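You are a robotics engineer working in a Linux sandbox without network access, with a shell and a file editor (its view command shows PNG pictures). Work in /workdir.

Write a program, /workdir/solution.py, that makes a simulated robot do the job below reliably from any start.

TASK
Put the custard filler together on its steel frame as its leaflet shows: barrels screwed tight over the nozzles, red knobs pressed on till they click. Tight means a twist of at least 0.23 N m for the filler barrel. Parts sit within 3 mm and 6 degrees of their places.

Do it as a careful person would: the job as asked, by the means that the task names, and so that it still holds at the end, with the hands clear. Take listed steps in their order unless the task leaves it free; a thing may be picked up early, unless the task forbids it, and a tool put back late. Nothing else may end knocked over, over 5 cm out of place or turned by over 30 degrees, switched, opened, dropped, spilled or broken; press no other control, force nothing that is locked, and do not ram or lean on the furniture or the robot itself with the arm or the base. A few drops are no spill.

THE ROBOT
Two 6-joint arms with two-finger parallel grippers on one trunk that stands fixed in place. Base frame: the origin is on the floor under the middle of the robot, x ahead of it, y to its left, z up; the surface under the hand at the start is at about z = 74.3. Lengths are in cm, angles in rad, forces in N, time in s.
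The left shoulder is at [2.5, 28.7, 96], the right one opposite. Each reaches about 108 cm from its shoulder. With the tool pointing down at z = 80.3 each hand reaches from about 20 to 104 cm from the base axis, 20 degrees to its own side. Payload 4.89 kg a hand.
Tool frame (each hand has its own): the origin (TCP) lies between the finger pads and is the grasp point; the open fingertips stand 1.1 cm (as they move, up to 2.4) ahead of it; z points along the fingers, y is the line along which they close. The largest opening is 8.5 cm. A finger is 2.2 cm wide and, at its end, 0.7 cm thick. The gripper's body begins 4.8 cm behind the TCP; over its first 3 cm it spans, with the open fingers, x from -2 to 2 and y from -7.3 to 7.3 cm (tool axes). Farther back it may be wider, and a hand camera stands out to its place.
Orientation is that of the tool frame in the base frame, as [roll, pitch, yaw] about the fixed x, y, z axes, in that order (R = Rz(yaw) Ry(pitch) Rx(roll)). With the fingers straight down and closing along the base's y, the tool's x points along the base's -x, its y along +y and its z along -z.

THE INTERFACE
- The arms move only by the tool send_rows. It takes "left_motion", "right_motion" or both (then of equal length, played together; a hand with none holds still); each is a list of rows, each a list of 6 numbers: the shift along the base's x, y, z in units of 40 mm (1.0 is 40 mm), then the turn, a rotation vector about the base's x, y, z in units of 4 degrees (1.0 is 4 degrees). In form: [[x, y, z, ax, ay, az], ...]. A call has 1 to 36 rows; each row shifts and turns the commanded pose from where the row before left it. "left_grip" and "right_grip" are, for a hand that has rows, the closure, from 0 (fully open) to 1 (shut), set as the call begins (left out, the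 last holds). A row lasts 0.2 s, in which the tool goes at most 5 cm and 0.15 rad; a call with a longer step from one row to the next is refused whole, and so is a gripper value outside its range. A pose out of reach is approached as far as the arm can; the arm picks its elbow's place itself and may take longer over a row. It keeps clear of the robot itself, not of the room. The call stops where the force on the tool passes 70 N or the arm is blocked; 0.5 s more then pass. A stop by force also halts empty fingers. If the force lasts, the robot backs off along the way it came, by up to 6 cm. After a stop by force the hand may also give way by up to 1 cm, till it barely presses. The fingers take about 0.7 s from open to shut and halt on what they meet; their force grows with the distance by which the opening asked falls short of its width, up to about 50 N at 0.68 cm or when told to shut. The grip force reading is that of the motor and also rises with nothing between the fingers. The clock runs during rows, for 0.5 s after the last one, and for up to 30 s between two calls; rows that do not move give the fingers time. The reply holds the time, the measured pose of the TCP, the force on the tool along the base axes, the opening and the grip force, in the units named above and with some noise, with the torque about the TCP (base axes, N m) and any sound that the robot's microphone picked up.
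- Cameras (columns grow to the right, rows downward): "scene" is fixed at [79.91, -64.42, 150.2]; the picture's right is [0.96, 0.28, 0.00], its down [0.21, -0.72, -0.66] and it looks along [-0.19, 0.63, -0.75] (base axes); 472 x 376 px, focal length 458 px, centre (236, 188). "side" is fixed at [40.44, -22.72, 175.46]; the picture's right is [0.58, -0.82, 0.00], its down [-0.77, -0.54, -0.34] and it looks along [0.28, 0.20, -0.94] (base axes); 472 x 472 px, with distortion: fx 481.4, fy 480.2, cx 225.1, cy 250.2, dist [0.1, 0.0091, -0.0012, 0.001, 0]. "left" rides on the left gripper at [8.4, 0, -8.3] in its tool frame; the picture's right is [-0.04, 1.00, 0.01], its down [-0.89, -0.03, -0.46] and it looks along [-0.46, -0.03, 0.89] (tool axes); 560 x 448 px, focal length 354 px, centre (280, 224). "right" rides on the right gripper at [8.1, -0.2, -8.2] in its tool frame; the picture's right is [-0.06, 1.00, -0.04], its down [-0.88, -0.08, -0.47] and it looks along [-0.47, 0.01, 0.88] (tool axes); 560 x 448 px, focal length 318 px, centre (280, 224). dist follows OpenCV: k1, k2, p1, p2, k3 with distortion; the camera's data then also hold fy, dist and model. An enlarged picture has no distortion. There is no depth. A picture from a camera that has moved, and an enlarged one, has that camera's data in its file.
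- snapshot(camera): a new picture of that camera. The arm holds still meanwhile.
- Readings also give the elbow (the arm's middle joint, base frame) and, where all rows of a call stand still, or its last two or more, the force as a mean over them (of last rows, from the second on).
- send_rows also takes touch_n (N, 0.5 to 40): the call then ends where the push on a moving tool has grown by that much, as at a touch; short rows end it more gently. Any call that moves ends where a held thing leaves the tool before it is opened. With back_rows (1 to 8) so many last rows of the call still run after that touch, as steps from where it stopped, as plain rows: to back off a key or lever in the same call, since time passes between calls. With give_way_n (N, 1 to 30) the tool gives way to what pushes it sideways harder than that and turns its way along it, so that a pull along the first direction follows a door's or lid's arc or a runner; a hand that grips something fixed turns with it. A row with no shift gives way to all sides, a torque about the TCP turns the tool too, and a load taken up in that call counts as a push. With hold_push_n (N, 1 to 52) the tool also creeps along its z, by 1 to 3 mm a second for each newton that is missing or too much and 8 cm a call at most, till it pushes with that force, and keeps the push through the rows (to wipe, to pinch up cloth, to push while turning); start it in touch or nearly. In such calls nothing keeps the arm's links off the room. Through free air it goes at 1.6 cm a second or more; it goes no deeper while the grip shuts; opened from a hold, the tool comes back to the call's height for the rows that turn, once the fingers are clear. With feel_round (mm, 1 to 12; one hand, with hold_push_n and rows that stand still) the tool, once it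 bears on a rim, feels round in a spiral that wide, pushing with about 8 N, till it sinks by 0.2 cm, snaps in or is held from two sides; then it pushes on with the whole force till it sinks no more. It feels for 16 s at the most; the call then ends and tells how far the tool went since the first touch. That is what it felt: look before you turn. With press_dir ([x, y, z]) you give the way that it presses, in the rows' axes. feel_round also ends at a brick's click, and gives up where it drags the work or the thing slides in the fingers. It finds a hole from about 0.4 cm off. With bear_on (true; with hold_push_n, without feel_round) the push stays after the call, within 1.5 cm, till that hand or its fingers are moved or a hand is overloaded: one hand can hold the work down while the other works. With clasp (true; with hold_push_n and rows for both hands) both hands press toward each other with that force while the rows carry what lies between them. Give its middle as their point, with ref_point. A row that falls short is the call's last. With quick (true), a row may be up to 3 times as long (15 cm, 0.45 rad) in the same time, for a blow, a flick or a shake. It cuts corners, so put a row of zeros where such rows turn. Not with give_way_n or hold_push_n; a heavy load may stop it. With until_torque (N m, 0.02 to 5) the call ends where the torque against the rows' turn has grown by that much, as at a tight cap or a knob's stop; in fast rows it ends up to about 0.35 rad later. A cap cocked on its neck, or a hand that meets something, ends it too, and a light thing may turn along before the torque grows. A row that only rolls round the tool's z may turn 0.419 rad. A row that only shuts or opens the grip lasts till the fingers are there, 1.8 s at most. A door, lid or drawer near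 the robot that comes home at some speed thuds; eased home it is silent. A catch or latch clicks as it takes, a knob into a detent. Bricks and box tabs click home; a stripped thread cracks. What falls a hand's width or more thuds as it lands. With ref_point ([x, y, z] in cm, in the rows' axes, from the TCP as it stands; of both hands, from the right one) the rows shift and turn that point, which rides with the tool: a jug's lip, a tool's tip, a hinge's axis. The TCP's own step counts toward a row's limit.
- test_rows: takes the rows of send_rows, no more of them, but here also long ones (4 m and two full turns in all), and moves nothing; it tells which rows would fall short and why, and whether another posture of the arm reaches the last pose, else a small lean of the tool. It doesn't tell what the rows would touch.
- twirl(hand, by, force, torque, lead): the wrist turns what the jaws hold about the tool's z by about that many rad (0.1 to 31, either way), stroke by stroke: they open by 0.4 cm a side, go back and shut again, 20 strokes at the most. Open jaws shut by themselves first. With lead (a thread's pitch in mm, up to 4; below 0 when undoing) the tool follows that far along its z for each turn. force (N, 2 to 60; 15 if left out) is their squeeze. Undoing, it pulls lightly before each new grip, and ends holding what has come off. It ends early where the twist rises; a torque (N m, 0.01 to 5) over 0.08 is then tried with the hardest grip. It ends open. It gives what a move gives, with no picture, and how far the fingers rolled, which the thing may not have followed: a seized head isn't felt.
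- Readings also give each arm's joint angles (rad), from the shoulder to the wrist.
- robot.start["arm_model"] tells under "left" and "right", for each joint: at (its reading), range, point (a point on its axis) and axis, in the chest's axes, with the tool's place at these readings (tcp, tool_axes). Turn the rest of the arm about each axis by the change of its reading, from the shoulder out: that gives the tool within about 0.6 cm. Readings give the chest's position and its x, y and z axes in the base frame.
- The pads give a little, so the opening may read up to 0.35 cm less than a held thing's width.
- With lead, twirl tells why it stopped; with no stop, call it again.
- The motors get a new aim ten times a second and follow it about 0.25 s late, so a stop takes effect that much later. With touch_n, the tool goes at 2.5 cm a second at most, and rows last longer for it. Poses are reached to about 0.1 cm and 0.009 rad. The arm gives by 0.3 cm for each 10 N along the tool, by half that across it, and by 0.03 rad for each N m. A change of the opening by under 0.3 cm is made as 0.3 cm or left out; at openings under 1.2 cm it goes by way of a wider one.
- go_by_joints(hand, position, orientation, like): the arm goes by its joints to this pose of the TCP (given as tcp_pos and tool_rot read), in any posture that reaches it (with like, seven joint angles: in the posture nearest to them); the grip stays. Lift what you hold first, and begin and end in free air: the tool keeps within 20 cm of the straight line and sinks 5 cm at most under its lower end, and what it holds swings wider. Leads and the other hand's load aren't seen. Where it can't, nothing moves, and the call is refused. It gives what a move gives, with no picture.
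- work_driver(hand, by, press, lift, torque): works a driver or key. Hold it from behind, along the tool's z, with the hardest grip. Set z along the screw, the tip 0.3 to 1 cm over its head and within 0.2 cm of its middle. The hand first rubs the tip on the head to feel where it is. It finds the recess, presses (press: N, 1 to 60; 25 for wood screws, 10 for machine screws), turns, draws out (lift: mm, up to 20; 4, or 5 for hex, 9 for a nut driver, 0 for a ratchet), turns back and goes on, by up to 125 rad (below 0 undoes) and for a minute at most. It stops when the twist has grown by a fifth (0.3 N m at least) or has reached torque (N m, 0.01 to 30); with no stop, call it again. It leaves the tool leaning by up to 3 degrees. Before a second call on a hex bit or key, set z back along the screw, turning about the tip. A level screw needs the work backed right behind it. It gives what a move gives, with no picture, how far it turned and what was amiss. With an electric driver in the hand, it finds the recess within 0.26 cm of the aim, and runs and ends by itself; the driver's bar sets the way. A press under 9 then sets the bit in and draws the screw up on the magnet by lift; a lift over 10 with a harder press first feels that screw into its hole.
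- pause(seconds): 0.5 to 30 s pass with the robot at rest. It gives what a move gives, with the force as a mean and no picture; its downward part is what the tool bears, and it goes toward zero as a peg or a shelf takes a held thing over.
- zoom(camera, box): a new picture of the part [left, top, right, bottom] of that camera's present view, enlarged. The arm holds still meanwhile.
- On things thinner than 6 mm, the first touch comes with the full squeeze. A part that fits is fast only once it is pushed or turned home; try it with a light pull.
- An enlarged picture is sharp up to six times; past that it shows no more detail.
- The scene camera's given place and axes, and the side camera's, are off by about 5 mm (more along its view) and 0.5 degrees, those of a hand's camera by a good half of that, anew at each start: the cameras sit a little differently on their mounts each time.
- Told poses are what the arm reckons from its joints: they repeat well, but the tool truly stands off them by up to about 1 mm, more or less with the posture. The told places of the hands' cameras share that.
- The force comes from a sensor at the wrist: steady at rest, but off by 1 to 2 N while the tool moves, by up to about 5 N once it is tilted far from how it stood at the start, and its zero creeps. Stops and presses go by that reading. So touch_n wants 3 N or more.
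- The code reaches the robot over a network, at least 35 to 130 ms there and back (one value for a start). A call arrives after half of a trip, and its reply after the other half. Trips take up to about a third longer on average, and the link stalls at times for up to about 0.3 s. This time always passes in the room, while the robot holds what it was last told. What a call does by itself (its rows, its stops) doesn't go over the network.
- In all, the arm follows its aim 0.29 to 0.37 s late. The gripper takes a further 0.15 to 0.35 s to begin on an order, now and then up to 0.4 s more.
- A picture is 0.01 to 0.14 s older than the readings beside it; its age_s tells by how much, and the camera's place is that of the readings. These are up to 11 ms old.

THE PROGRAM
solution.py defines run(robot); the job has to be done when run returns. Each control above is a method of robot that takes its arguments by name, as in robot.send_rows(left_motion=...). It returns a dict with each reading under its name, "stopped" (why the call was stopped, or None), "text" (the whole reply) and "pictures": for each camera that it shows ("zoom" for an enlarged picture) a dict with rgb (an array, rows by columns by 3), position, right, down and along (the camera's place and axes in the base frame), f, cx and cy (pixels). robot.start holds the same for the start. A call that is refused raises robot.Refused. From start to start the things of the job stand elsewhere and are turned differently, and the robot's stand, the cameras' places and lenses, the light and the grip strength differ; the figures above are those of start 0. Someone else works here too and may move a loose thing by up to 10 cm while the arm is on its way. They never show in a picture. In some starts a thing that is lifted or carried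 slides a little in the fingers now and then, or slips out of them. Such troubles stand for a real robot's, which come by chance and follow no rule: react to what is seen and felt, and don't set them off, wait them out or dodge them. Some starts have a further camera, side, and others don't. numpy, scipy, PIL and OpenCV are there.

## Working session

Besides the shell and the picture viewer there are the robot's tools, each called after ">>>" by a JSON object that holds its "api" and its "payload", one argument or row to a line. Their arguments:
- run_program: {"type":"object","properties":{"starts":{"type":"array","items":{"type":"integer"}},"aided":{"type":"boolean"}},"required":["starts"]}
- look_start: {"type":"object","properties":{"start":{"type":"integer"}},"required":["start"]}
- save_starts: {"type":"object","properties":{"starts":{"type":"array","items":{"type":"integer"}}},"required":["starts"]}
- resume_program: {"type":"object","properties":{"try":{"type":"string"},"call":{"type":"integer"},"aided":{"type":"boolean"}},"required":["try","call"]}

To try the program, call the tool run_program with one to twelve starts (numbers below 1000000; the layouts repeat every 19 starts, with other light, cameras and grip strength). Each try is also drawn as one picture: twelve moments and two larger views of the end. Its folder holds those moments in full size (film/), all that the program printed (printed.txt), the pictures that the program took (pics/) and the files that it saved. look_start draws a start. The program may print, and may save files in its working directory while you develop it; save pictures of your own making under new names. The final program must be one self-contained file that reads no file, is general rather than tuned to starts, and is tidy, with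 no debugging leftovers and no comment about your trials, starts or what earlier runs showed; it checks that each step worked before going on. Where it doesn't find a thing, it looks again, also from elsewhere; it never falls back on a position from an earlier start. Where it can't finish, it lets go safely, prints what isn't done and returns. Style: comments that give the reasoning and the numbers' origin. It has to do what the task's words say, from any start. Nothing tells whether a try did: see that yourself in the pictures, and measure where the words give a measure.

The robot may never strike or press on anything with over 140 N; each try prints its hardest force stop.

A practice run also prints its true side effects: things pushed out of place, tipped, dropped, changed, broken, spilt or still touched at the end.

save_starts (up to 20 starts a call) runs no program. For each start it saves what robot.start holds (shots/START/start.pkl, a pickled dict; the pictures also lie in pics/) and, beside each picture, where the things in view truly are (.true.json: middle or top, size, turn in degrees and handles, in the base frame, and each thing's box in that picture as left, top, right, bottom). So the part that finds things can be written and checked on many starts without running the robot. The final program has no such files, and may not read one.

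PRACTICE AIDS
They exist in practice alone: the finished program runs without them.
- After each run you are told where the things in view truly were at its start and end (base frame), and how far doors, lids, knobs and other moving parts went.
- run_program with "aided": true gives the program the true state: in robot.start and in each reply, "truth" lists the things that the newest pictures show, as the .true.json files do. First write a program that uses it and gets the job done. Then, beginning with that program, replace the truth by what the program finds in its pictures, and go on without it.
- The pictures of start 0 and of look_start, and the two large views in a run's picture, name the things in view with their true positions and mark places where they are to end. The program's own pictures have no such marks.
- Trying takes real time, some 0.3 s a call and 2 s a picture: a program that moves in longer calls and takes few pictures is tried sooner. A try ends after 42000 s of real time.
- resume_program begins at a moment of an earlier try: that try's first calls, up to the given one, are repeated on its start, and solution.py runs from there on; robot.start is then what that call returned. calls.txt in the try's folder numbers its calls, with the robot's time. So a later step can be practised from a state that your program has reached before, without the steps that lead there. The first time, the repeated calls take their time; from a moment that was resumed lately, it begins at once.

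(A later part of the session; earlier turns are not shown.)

```bash
cd /workdir && ls -la . src dev && wc -l src/*.py dev/*.py
```

```text
.:
total 76
drwxr-xr-x  8 agent agent  4096 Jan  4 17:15 .
drwxr-xr-x 22 root  root   4096 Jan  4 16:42 ..
drwxr-xr-x  3 agent agent  4096 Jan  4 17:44 dev
drwxr-xr-x  2 agent agent  4096 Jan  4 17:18 pics
drwxr-xr-x 30 agent agent  4096 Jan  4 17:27 runs
drwxr-xr-x 22 agent agent  4096 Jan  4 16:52 shots
-rw-r--r--  1 agent agent 36991 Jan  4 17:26 solution.py
drwxr-xr-x  2 agent agent  4096 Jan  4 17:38 src
drwxr-xr-x  3 agent agent  4096 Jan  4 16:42 start0

dev:
total 128
drwxr-xr-x 3 agent agent 4096 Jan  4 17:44 .
drwxr-xr-x 8 agent agent 4096 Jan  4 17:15 ..
-rw-r--r-- 1 agent agent 3503 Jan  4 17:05 base.py
-rwxr-xr-x 1 agent agent  153 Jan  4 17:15 build.sh
drwxr-xr-x 2 agent agent 4096 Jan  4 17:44 cal
-rw-r--r-- 1 agent agent 1882 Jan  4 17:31 cal.pkl
-rw-r--r-- 1 agent agent 2486 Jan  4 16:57 cal0.py
-rw-r--r-- 1 agent agent  244 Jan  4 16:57 cal0_left.pkl
-rw-r--r-- 1 agent agent  244 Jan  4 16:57 cal0_right.pkl
-rw-r--r-- 1 agent agent 1616 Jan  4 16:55 e1.py
-rw-r--r-- 1 agent agent 1809 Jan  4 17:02 e2.py
-rw-r--r-- 1 agent agent 1429 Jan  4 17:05 e3.py
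-rw-r--r-- 1 agent agent 1292 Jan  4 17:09 e4.py
-rw-r--r-- 1 agent agent 1361 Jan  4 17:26 e5.py
-rw-r--r-- 1 agent agent 1702 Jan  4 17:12 frames.pkl
-rw-r--r-- 1 agent agent 2410 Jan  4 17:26 hook.py
-rw-r--r-- 1 agent agent  629 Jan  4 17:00 kin.py
-rwxr-xr-x 1 agent agent  148 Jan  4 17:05 log.sh
-rw-r--r-- 1 agent agent  330 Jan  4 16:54 mont.py
-rw-r--r-- 1 agent agent 3495 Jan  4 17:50 off.py
-rw-r--r-- 1 agent agent 1700 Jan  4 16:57 ortho.py
-rwxr-xr-x 1 agent agent  201 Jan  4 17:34 par.sh
-rw-r--r-- 1 agent agent 3239 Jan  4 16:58 prof.py
-rw-r--r-- 1 agent agent 2486 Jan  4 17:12 room.py
-rw-r--r-- 1 agent agent  779 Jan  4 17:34 t1.py
-rw-r--r-- 1 agent agent 3158 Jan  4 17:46 t2.py
-rw-r--r-- 1 agent agent  687 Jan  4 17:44 t3.py
-rw-r--r-- 1 agent agent 2761 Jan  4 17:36 t4.py
-rw-r--r-- 1 agent agent 1254 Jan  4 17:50 t5.py
-rw-r--r-- 1 agent agent 1004 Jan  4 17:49 t6.py
-rw-r--r-- 1 agent agent 2362 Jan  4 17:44 t7.py
-rw-r--r-- 1 agent agent  830 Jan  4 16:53 truth.py

src:
total 72
drwxr-xr-x 2 agent agent  4096 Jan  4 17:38 .
drwxr-xr-x 8 agent agent  4096 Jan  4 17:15 ..
-rw-r--r-- 1 agent agent 14212 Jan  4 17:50 10_shapes.py
-rw-r--r-- 1 agent agent 16596 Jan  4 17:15 20_arm.py
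-rw-r--r-- 1 agent agent 17927 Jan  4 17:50 30_vision.py
-rw-r--r-- 1 agent agent  7139 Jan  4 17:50 35_world.py
  316 src/10_shapes.py
  310 src/20_arm.py
  334 src/30_vision.py
  137 src/35_world.py
   56 dev/base.py
   42 dev/cal0.py
   32 dev/e1.py
   28 dev/e2.py
   28 dev/e3.py
   20 dev/e4.py
   25 dev/e5.py
   41 dev/hook.py
    9 dev/kin.py
    8 dev/mont.py
   59 dev/off.py
   32 dev/ortho.py
   48 dev/prof.py
   35 dev/room.py
   10 dev/t1.py
   55 dev/t2.py
   12 dev/t3.py
   30 dev/t4.py
   20 dev/t5.py
   12 dev/t6.py
   37 dev/t7.py
   17 dev/truth.py
 1753 total
```

```bash
cd /workdir && cat src/0*.py src/10_shapes.py
```

```text
"""Puts the custard filler together: nozzles, barrels, pistons, push bar, knobs.

Every thing is known by its shape. The hands' cameras are first calibrated on the bolted
frame, then a survey maps what lies on the bench. Each part is fetched with a grasp that is
planned against that map, measured in the fingers, lowered into its place by feel and
checked in a picture. Lengths are in cm; poses are 4 x 4 matrices in the base frame.
"""
import functools
import itertools

import cv2
import numpy as np
from scipy.ndimage import gaussian_filter1d
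from scipy.optimize import least_squares
from scipy.spatial.transform import Rotation

# ----------------------------------------------------------------------------------- poses

UP = np.array([0.0, 0.0, 1.0])
POINTING_DOWN = np.diag([-1.0, 1.0, -1.0, 1.0])


def shift(vector):
    """The pose, or stack of poses, that shifts by vector."""
    vector = np.asarray(vector, float)
    pose = np.tile(np.eye(4), vector.shape[:-1] + (1, 1))
    pose[..., :3, 3] = vector
    return pose


def turn(vector):
    """The pose, or stack of poses, that turns by a rotation vector."""
    vector = np.asarray(vector, float)
    pose = np.tile(np.eye(4), vector.shape[:-1] + (1, 1))
    matrices = Rotation.from_rotvec(vector.reshape(-1, 3)).as_matrix()
    pose[..., :3, :3] = matrices.reshape(vector.shape[:-1] + (3, 3))
    return pose


def yawed(degrees):
    return turn(np.multiply.outer(np.radians(degrees), UP))


def pitched(degrees):
    return turn(np.multiply.outer(np.radians(degrees), [0.0, 1.0, 0.0]))


def carry(pose, points):
    """Points (n x 3) moved by a pose, or by each of a stack of poses."""
    return points @ np.swapaxes(pose[..., :3, :3], -1, -2) + pose[..., None, :3, 3]


def turn_between(start, end):
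    """The rotation vector, in base axes, that turns one pose into another."""
    relative = end[..., :3, :3] @ np.swapaxes(start[..., :3, :3], -1, -2)
    return Rotation.from_matrix(relative).as_rotvec()


def length(vector):
    return np.linalg.norm(vector, axis=-1)


def unit(vector):
    return vector / np.maximum(length(vector), 1e-9)[..., None]


def degrees_between(a, b):
    return np.degrees(np.arccos(np.clip(np.sum(unit(a) * unit(b), -1), -1, 1)))


def spaced(start, end, step):
    """Evenly spread points between two ends, at most step apart, half a step in."""
    start, end = np.asarray(start, float), np.asarray(end, float)
    count = max(1, int(np.ceil(length(end - start) / step)))
    return start + np.outer((np.arange(count) + 0.5) / count, end - start)


def grid(*axes):
    return np.array(list(itertools.product(*axes)), float)


# ---------------------------------------------------------------------------------- shapes

class Shape:
    """A rigid body made of boxes and of a turned profile that stands at each centre.

    profile: (height, radius) along the outside; rings: (height, radius) of circles that show
    as edges; boxes: (middle, size); marks: for each colour, points that show in it.
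    """

    def __init__(self, profile=(), rings=(), boxes=(), centres=((0, 0),), marks=None, step=0.25):
        self.bands = [(a, b) for a, b in zip(profile, profile[1:]) if b[0] > a[0]]
        self.rings = rings
        self.boxes = [(np.array(mid, float), np.array(size) / 2) for mid, size in boxes]
        self.centres = np.array([(x, y, 0.0) for x, y in centres])
        self.marks, self.step = marks or {}, step
        self.skin, self.creases = self._skin(), self._creases()
        self.middle = (self.skin.min(0) + self.skin.max(0)) / 2
        self.half = self.skin.max(0) - self.middle

    def _skin(self):
        """Points on the surface, close enough together to test for collisions."""
        parts = []
        angles = np.radians(np.arange(0, 360, 22.5))
        for (low, high), centre in itertools.product(self.bands, self.centres):
            for z, r in np.linspace(low, high, 2 + int(high[0] - low[0])):
                parts.append(centre + np.c_[r * np.cos(angles), r * np.sin(angles), 0 * angles + z])
        for mid, half in self.boxes:
            parts.append(mid + grid(*[np.linspace(-h, h, 2 + int(2 * h)) for h in half]))
        return np.vstack(parts)

    def distance(self, points):
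        """From the surface to each point; below zero inside."""
        best = np.full(points.shape[:-1], np.inf)
        z = points[..., 2]
        for centre in self.centres if self.bands else ():
            r = np.hypot(points[..., 0] - centre[0], points[..., 1] - centre[1])
            for (z0, r0), (z1, r1) in self.bands:
                side = r - r0 - (r1 - r0) * np.clip((z - z0) / (z1 - z0), 0, 1)
                end = np.maximum(z0 - z, z - z1)
                corner = np.sqrt(side * side + end * end)
                best = np.minimum(best, np.where((side > 0) & (end > 0), corner,
                                                 np.maximum(side, end)))
        for mid, half in self.boxes:
            over = np.abs(points - mid) - half
            best = np.minimum(best, length(np.maximum(over, 0)) + np.minimum(over.max(-1), 0))
        return best

    def hides(self, points, eye):
        """Whether the line from each point to the eye cuts more than a hair into the body."""
        hair = 0.015
        rays = eye - points + 1e-9
        hidden = np.zeros(len(points), bool)
        for mid, half in self.boxes:
            faces = (mid + np.multiply.outer([-1, 1], half - hair)[:, None] - points) / rays
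            hidden |= np.maximum(faces.min(0).max(1), 0) < np.minimum(faces.max(0).min(1), 1)
        for centre in self.centres if self.bands else ():
            z0, r0, z1, r1 = np.reshape(self.bands, (-1, 4)).T[:, :, None]
            (x, y, z), (dx, dy, dz) = (points - centre).T, rays.T
            slope = (r1 - r0) / (z1 - z0)
            r, dr = r0 - hair + slope * (z - z0), slope * dz
            first, last = np.sort(np.clip([(z0 + hair - z) / dz, (z1 - hair - z) / dz], 0, 1), 0)
            # Along the ray, the squared distance from the axis less the squared radius is a parabola.
            vertex = (r * dr - x * dx - y * dy) / (dx * dx + dy * dy - dr * dr)
            t = np.array([first, last, np.clip(vertex, first, last)])
            hidden |= np.any((np.hypot(x + t * dx, y + t * dy) < r + t * dr) & (first < last), (0, 1))
        return hidden

    def _creases(self):
        """Points on the rings and box edges, each followed by its direction (n x 6)."""
        parts = []
        for (z, r), centre in itertools.product(self.rings, self.centres):
            a = np.linspace(0, 2 * np.pi, max(10, int(2 * np.pi * r / self.step)), endpoint=False)
            ring = centre + np.c_[r * np.cos(a), r * np.sin(a), 0 * a + z]
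            parts.append(np.c_[ring, -np.sin(a), np.cos(a), 0 * a])
        for (mid, half), axis in itertools.product(self.boxes, range(3)):
            for signs in grid([0], (-1, 1), (-1, 1)):
                along, edge = np.eye(3)[axis], mid + np.roll(signs, axis) * half
                line = spaced(edge - along * half, edge + along * half, 2 * self.step)
                parts.append(np.c_[line, np.tile(along, (len(line), 1))])
        return np.vstack(parts)

    def outline(self, eye):
        """The edges that an eye sees, as points and directions."""
        parts = [self.creases]
        for ((z0, r0), (z1, r1)), centre in itertools.product(self.bands, self.centres):
            x, y, z = eye - centre
            # A cone's flank is seen edge-on where its normal is square to the line of sight.
            cosine = (r0 + (r1 - r0) * (z - z0) / (z1 - z0)) / max(np.hypot(x, y), 1e-6)
            # Seen from nearly above, a flank looks short and gets fewer points.
            step = self.step * length(eye - centre) / max(np.hypot(x, y), 1e-6)
            for sign in (-1, 1) if abs(cosine) < 1 and z1 - z0 > step / 2 else ():
                angle = np.arctan2(y, x) + sign * np.arccos(cosine)
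                out = np.array([np.cos(angle), np.sin(angle), 0])
                low, high = centre + r0 * out + z0 * UP, centre + r1 * out + z1 * UP
                line = spaced(low, high, step)
                parts.append(np.c_[line, np.tile(unit(high - low), (len(line), 1))])
        edges = np.vstack(parts)
        points, rays = edges[:, :3], unit(eye - edges[:, :3])
        shown = ~self.hides(points, eye) & (np.abs(np.sum(rays * edges[:, 3:], 1)) < 0.985)
        return points[shown], edges[shown, 3:]

    @functools.lru_cache(maxsize=None)
    def sketch(self, side):
        """Up to 90 points of the outline from about that side, in random order."""
        points, directions = self.outline(self.middle + 45 * unit(np.array(side, float)))
        some = np.random.default_rng(0).permutation(len(points))[:90]
        return points[some], directions[some]


def circle(radius, heights):
    angles = np.radians(np.arange(0, 360, 45))
    return np.array([(radius * np.cos(a), radius * np.sin(a), z) for z in heights for a in angles])


# Sizes are measured in close pictures of a kit whose seats are 7.04 apart. A kit's parts all
# scale alike, by some percent, and the frame gives that scale. Each origin is at the foot.
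PITCH, BOSS_TOP = 7.04, 6.18
SHAPES = {
    "frame": Shape(
        profile=[(5.05, 1.38), (6.05, 1.38), (6.08, 1.3)], rings=[(6.085, 0.93), (BOSS_TOP, 1.29)],
        boxes=[((0, 0, 4.81), (6.34, 23.41, 0.48))]
        + [((0, side * 11.35, 2.46), (6.34, 0.71, 4.22)) for side in (-1, 1)]
        + [((0, side * 10.555, 0.175), (9.23, 2.21, 0.35)) for side in (-1, 1)],
        centres=[(0, -PITCH), (0, 0), (0, PITCH)]),
    "nozzle": Shape(
        profile=[(0, 0.41), (2.0, 0.84), (3.75, 0.84), (3.75, 1.31), (4.4, 1.31), (4.5, 1.22)],
        rings=[(0, 0.41), (3.78, 1.31), (4.5, 1.225), (4.5, 0.68)],
        marks={"plain": circle(1.0, [4.5])}),
    "barrel": Shape(
        profile=[(0, 2.03), (0.1, 2.13), (1.93, 2.13), (2.03, 2.08), (2.03, 1.855), (7.3, 1.85)],
        rings=[(0, 1.58), (0, 2.03), (2.03, 2.08), (2.03, 1.855), (7.3, 1.85)],
        marks={"blue": circle(2.13, [0.5, 1.4]), "plain": circle(1.85, [6.0])}),
    "piston": Shape(
        profile=[(0, 1.38), (0.12, 1.5), (2.53, 1.5), (2.53, 0.65), (7.31, 0.65), (7.31, 0.375),
                 (9.07, 0.375), (9.28, 0.2)],
        rings=[(z, 1.5) for z in (0.12, 0.6, 0.8, 1.78, 1.98, 2.53)] + [(7.31, 0.65), (9.07, 0.375)],
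        marks={"plain": circle(1.2, [2.53])}),
    "knob": Shape(
        profile=[(0, 1.04), (0.08, 1.11), (1.4, 1.11), (1.74, 0.99), (1.9, 0.6), (1.98, 0.0)],
        rings=[(0.08, 1.11), (1.74, 0.99)],
        marks={"red": np.vstack([circle(1.11, [0.8]), circle(0.6, [0, 1.9])])}),
    "bar": Shape(
        boxes=[((0, 0, 0.56), (2.62, 18.18, 1.12))], rings=[(1.12, 0.46)],
        centres=[(0, -PITCH), (0, 0), (0, PITCH)],
        marks={"plain": grid((-0.7, 0.7), (-8, -5, -2, 2, 5, 8), [1.12])}),
    "rack": Shape(
        boxes=[((0, 0, 1.5), (3.74, 16.87, 3.0))],
        marks={"blue": np.vstack([grid((-1.3, 1.3), (-7.6, -3, 3, 7.6), [3.0]),
                                  grid((-1.87, 1.87), (-7.6, -3, 3, 7.6), [1.5])])}),
    "rest": Shape(
        boxes=[((0, 0, 0.22), (3.98, 7.27, 0.44))]
        + [((0, side * 4.13, 0.71), (4.36, 0.99, 1.42)) for side in (-1, 1)],
        marks={"blue": np.vstack([grid((-1.7, 1.7), (-2, 0, 2), [0.44]),
                                  grid((-1.9, 1.9), (-4.1, 4.1), [1.42])])}),
    "mould": Shape(
        profile=[(0, 2.8), (3.2, 2.8), (3.48, 2.65)], rings=[(3.48, 2.65), (3.48, 2.29)],
        marks={"plain": circle(2.5, [3.48])}),
    # The leaflet's board, from its lower edge up; it leans back on a stand.
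    "leaflet": Shape(boxes=[((0.15, 0, 15.25), (0.3, 42.0, 30.5))], step=0.6),
}


class Thing:
    """A shape at a pose."""

    def __init__(self, kind, pose, scale):
        self.kind, self.pose, self.scale = kind, pose, scale
        self.shape = SHAPES[kind]
        self.seat = None

    def at(self, pose):
        return Thing(self.kind, pose, self.scale)

    def moved(self, motion):
        return self.at(motion @ self.pose)

    def point(self, local):
        return self.pose[:3, 3] + np.asarray(local) * self.scale @ self.pose[:3, :3].T

    def local(self, points):
        return (points - self.pose[:3, 3]) @ self.pose[:3, :3] / self.scale

    @property
    def middle(self):
        return self.point(self.shape.middle)

    @property
    def radius(self):
        return length(self.shape.half) * self.scale

    @property
    def skin(self):
        return self.point(self.shape.skin)

    @property
    def axis(self):
        return self.pose[:3, 2]

    @property
    def yaw(self):
        return np.degrees(np.arctan2(self.pose[1, 0], self.pose[0, 0]))

    @property
    def tilt(self):
        return degrees_between(self.axis, UP)

    def distance(self, points, within):
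        """Distances to the surface, worked out only where they may be under `within`."""
        local = self.local(points)
        over = np.abs(local - self.shape.middle) - self.shape.half
        result = np.maximum(np.maximum(over[..., 0], over[..., 1]), over[..., 2]) * self.scale
        near = result < within
        if near.any():
            result[near] = self.shape.distance(local[near]) * self.scale
        return result

    def overlaps(self, other):
        apart = length(self.middle - other.middle)
        if apart > self.radius + other.radius:
            return False
        return apart < 0.8 or min(self.distance(other.skin, 0).min(), other.distance(self.skin, 0).min()) < -0.25

    def resting(self, turned, height=0.0):
        """The thing so turned, resting at that height with its middle over the origin."""
        thing = self.at(turned)
        return thing.moved(shift(-np.r_[thing.middle[:2], thing.skin[:, 2].min() - height]))

    def outline(self, eye):
        points, directions = self.shape.outline(self.local(eye))
        return self.point(points), directions @ self.pose[:3, :3].T

    def sketch(self, eye):
        side = np.round(7 * unit(self.local(eye) - self.shape.middle))
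        points, directions = self.shape.sketch(tuple(side))
        return self.point(points), directions @ self.pose[:3, :3].Tcat: 'src/0*.py': No such file or directory
```

```bash
cd /workdir && cat src/20_arm.py
```

```text
# ------------------------------------------------------------------------------------ arms

class Setback(Exception):
    """A step went wrong in a way that a new look and another try may mend."""


class Slipped(Setback):
    """The held part has left the fingers."""


# Link lengths as robot.start["arm_model"] gives them. The left arm mirrors the right one.
ARM_FOOT = np.array([6.0, -42.0, 96.0])
UPPER_ARM, FOREARM, WRIST_ASIDE, WRIST_AHEAD, HAND_LENGTH = 42.5, 39.2, 13.4, 10.0, 24.2
# The joints' ranges, narrowed to keep off a stretched or folded elbow and a straight wrist.
JOINT_LOW = np.array([-1.5, -1.3, 0.22, -0.9, 0.35, -2.9])
JOINT_HIGH = np.array([1.6, 1.8, 2.55, 4.5, 2.8, 2.9])
WIDEST = 8.5


def fingertip(width):
    """How far the fingertips stand ahead of the TCP; the linkage swings them out as it shuts."""
    return np.interp(width, [0, 2.0, 3.5, 5.5, 7.0, WIDEST], [2.4, 2.42, 2.34, 2.05, 1.67, 1.1])


def hand_balls(width):
    """The hand at an opening as balls (x, y, z, radius) in tool axes, traced from pictures."""
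    inner, tip = width / 2, fingertip(width)

    def chain(xs, start, end, radius):
        count = 2 + int(length(np.subtract(end, start)) / (1.4 * radius))
        return [(x, side * y, z, radius) for y, z in np.linspace(start, end, count)
                for x in xs for side in (-1, 1)]

    knuckle = (inner + 2.55, tip - 4.9)
    balls = chain((-0.85, -0.3, 0.3, 0.85), (inner + 0.35, tip - 0.25), (inner + 0.35, tip - 3.5), 0.35)
    balls += chain((-0.5, 0.5), (inner + 0.8, tip - 1.1), (inner + 0.8, tip - 3.6), 0.52)
    balls += chain((-0.7, 0.7), (inner + 0.75, tip - 4.35), knuckle, 0.75)
    balls += chain((-0.9, 0.9), knuckle, (5.7 + 0.09 * width, -6.2 - 0.28 * width), 0.9)
    balls += chain((-1.2, 1.2), (inner + 0.75, tip - 4.5), (1.4, -7.0), 0.8)
    balls += chain([0], (0.8, -6.8), (2.3, -8.4), 2.1)
    balls += [(0, 0, z, 4.2) for z in (-13, -16, -19, -22, -25.5)]
    balls += [(-4.2, y, z, 1.7) for y in (-1.3, 1.3) for z in (-9.3, -11)]
    balls += [(5, 0, -11.6, 1.1), (6.5, 0, -10.9, 1.1), (8.2, 0, -9.9, 2.4)]
    return np.array(balls)


class Arm:
    """One arm: its kinematics, its readings and its moves."""

    def __init__(self, robot, name, world):
        self.robot, self.name, self.world = robot, name, world
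        self.mirror = np.diag([1.0, -1.0 if name == "left" else 1.0, 1.0, 1.0])
        self.other = None
        self.held = None  # the part in the fingers, with its pose in tool axes
        self.offset = np.zeros(3)  # from this arm's told positions to the map's
        self.camera_fix = np.eye(4)  # from the camera's told pose to its true one
        self.read(robot.start)
        self.aim = self.told
        picture = robot.start["pictures"][name]
        self.mount = np.linalg.inv(self.told) @ camera_pose(picture)
        self.focal = picture["f"]
        self.picture_size = np.array(picture["rgb"].shape[1::-1], float)

    def read(self, reply):
        def mine(key):
            return np.array(reply[f"{self.name}_{key}"], float)

        self.told = shift(mine("tcp_pos"))
        self.told[:3, :3] = Rotation.from_euler("xyz", mine("tool_rot")).as_matrix()
        self.joints = np.delete(mine("joint angles"), 2)  # the third reading is no real joint
        self.width = float(mine("width"))
        self.force, self.torque = mine("contact_force"), mine("ft_torque")
        return reply

    @property
    def pose(self):
        return shift(self.offset) @ self.told

    @property
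    def camera(self):
        """The camera's true pose in tool axes."""
        return self.mount @ self.camera_fix

    def solve(self, poses):
        """Joint angles for tool poses, elbow up, and whether each lies within the ranges."""
        poses = self.mirror @ poses @ self.mirror
        across, along = poses[..., :3, 0], poses[..., :3, 2]
        wrist = poses[..., :3, 3] - HAND_LENGTH * along - ARM_FOOT
        aside = WRIST_ASIDE / np.maximum(length(wrist[..., :2]), WRIST_ASIDE)
        pan = np.arctan2(wrist[..., 1], wrist[..., 0]) - np.arcsin(aside)
        out = np.stack([np.cos(pan), np.sin(pan), 0 * pan], -1)
        slope = np.arctan2(-np.sum(along * out, -1), -along[..., 2])
        ahead = np.sum(wrist * out, -1) - WRIST_AHEAD * np.cos(slope)
        above = wrist[..., 2] + WRIST_AHEAD * np.sin(slope)
        cosine = (ahead ** 2 + above ** 2 - UPPER_ARM ** 2 - FOREARM ** 2) / (2 * UPPER_ARM * FOREARM)
        elbow = np.arccos(np.clip(cosine, -1, 1))
        lift = np.arctan2(ahead, above) - np.arctan2(FOREARM * np.sin(elbow),
                                                     UPPER_ARM + FOREARM * np.cos(elbow))
        swing = np.arccos(np.clip(np.sum(along * np.cross(UP, out), -1), -1, 1))
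        back = np.sin(slope)[..., None] * UP - np.cos(slope)[..., None] * out
        roll = np.arctan2(np.sum(across * np.cross(along, back), -1), np.sum(across * back, -1))
        joints = np.stack([pan, lift, elbow, lift + elbow - slope, swing, roll], -1)
        return joints, np.all((joints > JOINT_LOW) & (joints < JOINT_HIGH), -1)

    def forward(self, joints):
        """For rows of joint angles: the tool's poses, and the links as balls."""
        pan, lift, elbow, bend, swing, roll = np.atleast_2d(joints).T[:, :, None]
        out = np.hstack([np.cos(pan), np.sin(pan), 0 * pan])
        side, slope = np.cross(UP, out), lift + elbow - bend
        knee = ARM_FOOT + UPPER_ARM * (np.sin(lift) * out + np.cos(lift) * UP)
        first = knee + FOREARM * (np.sin(lift + elbow) * out + np.cos(lift + elbow) * UP)
        second = first + WRIST_ASIDE * side
        back = np.sin(slope) * UP - np.cos(slope) * out
        along = np.cos(swing) * side - np.sin(swing) * (np.sin(slope) * out + np.cos(slope) * UP)
        across = np.cos(roll) * back + np.sin(roll) * np.cross(along, back)
        poses = shift(second - WRIST_AHEAD * back + HAND_LENGTH * along)
        poses[:, :3, :3] = np.stack([across, np.cross(along, across), along], -1)
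        links = [(ARM_FOOT + 13.8 * side, knee + 13.8 * side, 7, 6.5), (knee, knee + 7 * side, 2, 6.5),
                 (knee, first, 9, 4.8), (first - 1.5 * side, second, 4, 4.8),
                 (second + 1.5 * back, second - 5 * back, 2, 4.8)]
        balls = [np.c_[(a + t * (b - a)) @ self.mirror[:3, :3], 0 * pan + radius]
                 for a, b, count, radius in links for t in np.linspace(0, 1, count)]
        return self.mirror @ poses @ self.mirror, np.stack(balls, 1)

    def link_room(self, joints):
        """The least free space between the links and the room, the robot's stand or the other arm."""
        poses, links = self.forward(joints)
        body = hand_balls(WIDEST)
        body = np.vstack([body[body[:, 3] > 2], [(0, 0, -3, 7.5)]])
        hand = carry(poses, body[:, :3])
        other_pose, other = self.other.forward(self.other.joints)
        other = np.vstack([other[0], np.c_[carry(other_pose[0], body[:, :3]), body[:, 3]]])
        centres, radii = np.hstack([links[..., :3], hand]), np.r_[links[0, :, 3], body[:, 3]]
        to_other = length(centres[:, :, None] - other[:, :3]) - other[:, 3] - radii[:, None] - 2
        # The stand: a slab up to x = 20 and z = 80 that bears a mast between the arms.
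        to_stand = np.minimum(np.maximum(centres[..., 0] - 20, centres[..., 2] - 80),
                              length(centres[..., :2] - [-3, 0]) - 8) - radii
        to_self = (length(hand[:, :, None] - links[:, None, :18, :3])
                   - links[0, :18, 3] - body[:, 3:])
        to_room = self.world.room(links[..., :3], links[0, :, 3], self.world.solids(), 3.0) - 0.7
        return np.min([to_other.min((1, 2)), to_stand.min(1), to_self.min((1, 2)),
                       to_room.min(1)], 0)

    def hand_room(self, poses, width, solids, held=None):
        """The least free space round the hand, and what it holds, at each pose."""
        balls = hand_balls(width)
        if held:
            skin = held.point(held.shape.skin)
            balls = np.vstack([balls, np.c_[skin, np.zeros(len(skin))]])
        return self.world.room(carry(poses, balls[:, :3]), balls[:, 3], solids).min(-1)

    def rows_through(self, poses):
        """Rows, in the interface's units of 4 cm and 4 degrees, from the last aim through poses."""
        poses = np.concatenate([self.aim[None], shift(-self.offset) @ poses])
        return np.c_[np.diff(poses[:, :3, 3], axis=0),
                     np.degrees(turn_between(poses[:-1], poses[1:]))] / 4

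    def can_follow(self, poses):
        """Asks the robot, which knows its own body best."""
        keep = np.unique(np.linspace(0, len(poses) - 1, 36).round().astype(int))
        rows = self.rows_through(poses[keep]).tolist()
        try:
            return "short" not in self.robot.test_rows(**{f"{self.name}_motion": rows})["text"]
        except self.robot.Refused:
            return False

    def note(self, reply):
        """Takes a reply's readings, for both arms, and notices a lost part."""
        self.read(reply)
        self.other.read(reply)
        if self.held and self.width < self.held_width - 0.4:
            raise Slipped(f"the {self.held.kind} slipped out")
        return reply

    def send(self, poses, rest=0, **options):
        """Moves through poses, one a row, and stands for `rest` rows more."""
        poses = np.concatenate([poses] + [poses[-1:]] * rest)
        for part in np.array_split(poses, int(np.ceil(len(poses) / 36))):
            options[f"{self.name}_motion"] = self.rows_through(part).tolist()
            reply = self.read(self.robot.send_rows(**options))
            short = "out of reach" in reply["text"]
            self.aim = self.told if reply["stopped"] or short else shift(-self.offset) @ part[-1]
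            self.note(reply)
            if short or (reply["stopped"] and "touch_n" not in options):
                raise Setback(f"the {self.name} arm stopped: {reply['stopped'] or 'out of reach'}")
            if reply["stopped"]:
                break
        return reply

    def line(self, goal, step=2.0, rest=0, **options):
        """Moves the tool straight to a pose, by `step` cm a row."""
        return self.send(between(shift(self.offset) @ self.aim, goal, step), rest, **options)

    def set_opening(self, width):
        grip = {f"{self.name}_grip": float(np.clip(1 - width / WIDEST, 0, 1))}
        return self.send((shift(self.offset) @ self.aim)[None], **grip)

    def routes(self, goal):
        """Ways through joint space to the goal's angles, the lowest and shortest first."""
        start = self.joints
        # Tipping the shoulder back lifts the hand; the wrist's counter-turn keeps its attitude.
        raised = np.array([0, -1.0, 0, -1.0, 0, 0])
        drawn_in = np.array([0.25, -1.0, 1.0, 0, 0, 0])
        yield [start, goal]
        for lift in (0.04, 0.08, 0.13, 0.19, 0.26, 0.35):
            yield [start, (start + goal) / 2 + lift * raised, goal]
            yield [start, start + lift * raised, goal]
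            yield [start, goal + lift * raised, goal]
            yield [start, start + lift * raised, goal + lift * raised, goal]
            yield [start, start + lift * drawn_in, goal + lift * drawn_in, goal]
        draw = np.random.default_rng(0)
        for _ in range(60):
            via = (start + goal) / 2 + 0.3 * raised + draw.normal(0, 0.3, 6)
            yield [start, start + draw.uniform(0, 0.15) * raised, via,
                   goal + draw.uniform(0, 0.15) * raised, goal]

    def pace(self, corners):
        """Joint angles, one set a row, along a route; it starts and ends gently."""
        fine = np.vstack([np.linspace(a, b, 40) for a, b in zip(corners, corners[1:])])
        poses = self.forward(fine)[0]
        # A row may go 5 cm and 0.15 rad; a loaded hand is given more time.
        effort = np.maximum(length(np.diff(poses[:, :3, 3], axis=0)) / (3.2 if self.held else 4.4),
                            length(turn_between(poses[:-1], poses[1:])) / 0.13)
        done = np.r_[0, np.cumsum(effort + 1e-9)]
        steps = np.r_[0.3, 0.6, np.ones(max(0, int(np.ceil(done[-1] - 1.8)))), 0.6, 0.3]
        marks = np.cumsum(steps) / steps.sum() * done[-1]
        return np.stack([np.interp(marks, done, column) for column in fine.T], 1)

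    def go(self, goal, rest=0):
        """Takes the tool to a pose by a way that keeps 1.2 cm clear of everything on the map."""
        def room(joints):
            poses = self.forward(joints)[0]
            return np.minimum(self.hand_room(poses, self.width, self.world.solids(), self.held),
                              self.link_room(joints))

        target = self.solve(goal)[0]
        needed = min(1.2, room(np.array([self.joints, target])).min() - 0.1)
        low, high = np.minimum(JOINT_LOW, self.joints), np.maximum(JOINT_HIGH, self.joints)
        for corners in self.routes(target):
            joints = self.pace(corners)
            halves = (np.vstack([self.joints, joints[:-1]]) + joints) / 2
            if np.any((joints < low - 0.02) | (joints > high + 0.02)):
                continue
            if room(joints).min() < needed or room(halves).min() < needed:
                continue
            poses = self.forward(joints)[0]
            if self.can_follow(poses):
                return self.send(poses, rest)
        raise Setback(f"no free way for the {self.name} arm")

    def park(self):
        """Draws the arm up and in, out of the other's way and off the wall."""
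        parked = self.mirror @ shift([26, -26, 136]) @ POINTING_DOWN @ self.mirror
        if length(self.pose[:3, 3] - parked[:3, 3]) > 2:
            self.go(parked)

    def look_at(self, target, distance, ray=-UP, heading=None):
        """Brings the camera to see a point from as near that distance and ray as it can."""
        self.other.park()
        # The point is aimed 13 degrees above the picture's middle, where no finger hides it.
        sight = self.camera @ turn([np.radians(13), 0, 0])
        slants = [(0, 0)] + list(itertools.product((8, 16, 24, 32, 42, 52), range(0, 360, 30)))
        slant, bearing, spin, farther = np.array([
            s + rest for s in slants
            for rest in itertools.product(range(-180, 180, 20), (1.0, 1.2, 1.45, 1.8))]).T
        sights = (shift(target) @ yawed(bearing) @ pitched(slant) @ yawed(spin - bearing)
                  @ POINTING_DOWN @ shift(np.outer(-distance * farther, UP)))
        poses = sights @ np.linalg.inv(sight)
        joints, reached = self.solve(poses)
        cost = degrees_between(sights[:, :3, 2], np.asarray(ray)) + 50 * (farther - 1)
        if heading is None:
            cost += 6 * np.abs(joints - self.joints).max(1)
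        else:
            cost += 0.3 * degrees_between(poses[:, :3, 1], yawed(heading)[:3, 1])
        order = [i for i in np.argsort(cost) if reached[i]]
        for start in range(0, len(order), 40):
            batch = np.array(order[start:start + 40])
            room = np.minimum(self.hand_room(poses[batch], self.width, self.world.solids(), self.held),
                              self.link_room(joints[batch]))
            for i in batch[room > 1.4][:2]:
                try:
                    return self.go(poses[i], rest=3)
                except Slipped:
                    raise
                except Setback:
                    continue
        raise Setback(f"the {self.name} camera can't get a view")

    def view(self, target=None, span=None):
        """A picture, enlarged so that it is `span` cm high at the target if one is given."""
        if target is None:
            return View(self.robot.snapshot(camera=self.name)["pictures"][self.name], self)
        x, y, depth = carry(np.linalg.inv(self.pose @ self.camera), np.array([target]))[0]
        size = self.picture_size
        half = size / 2 * np.clip(self.focal * span / max(depth, 1) / size[1], 1 / 6, 1)
        middle = np.clip(size / 2 + self.focal * np.array([x, y]) / max(depth, 1), half, size - half)
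        box = [int(v) for v in np.r_[middle - half, middle + half]]
        return View(self.robot.zoom(camera=self.name, box=box)["pictures"]["zoom"], self)


def between(start, end, step):
    """Poses along the straight way after start up to end, at most step cm and 0.1 rad apart."""
    way, twist = end[:3, 3] - start[:3, 3], turn_between(start, end)
    count = max(1, int(np.ceil(max(length(way) / step, length(twist) / 0.1))))
    share = np.arange(1, count + 1)[:, None] / count
    poses = turn(share * twist) @ start
    poses[:, :3, 3] = start[:3, 3] + share * way
    return poses
```

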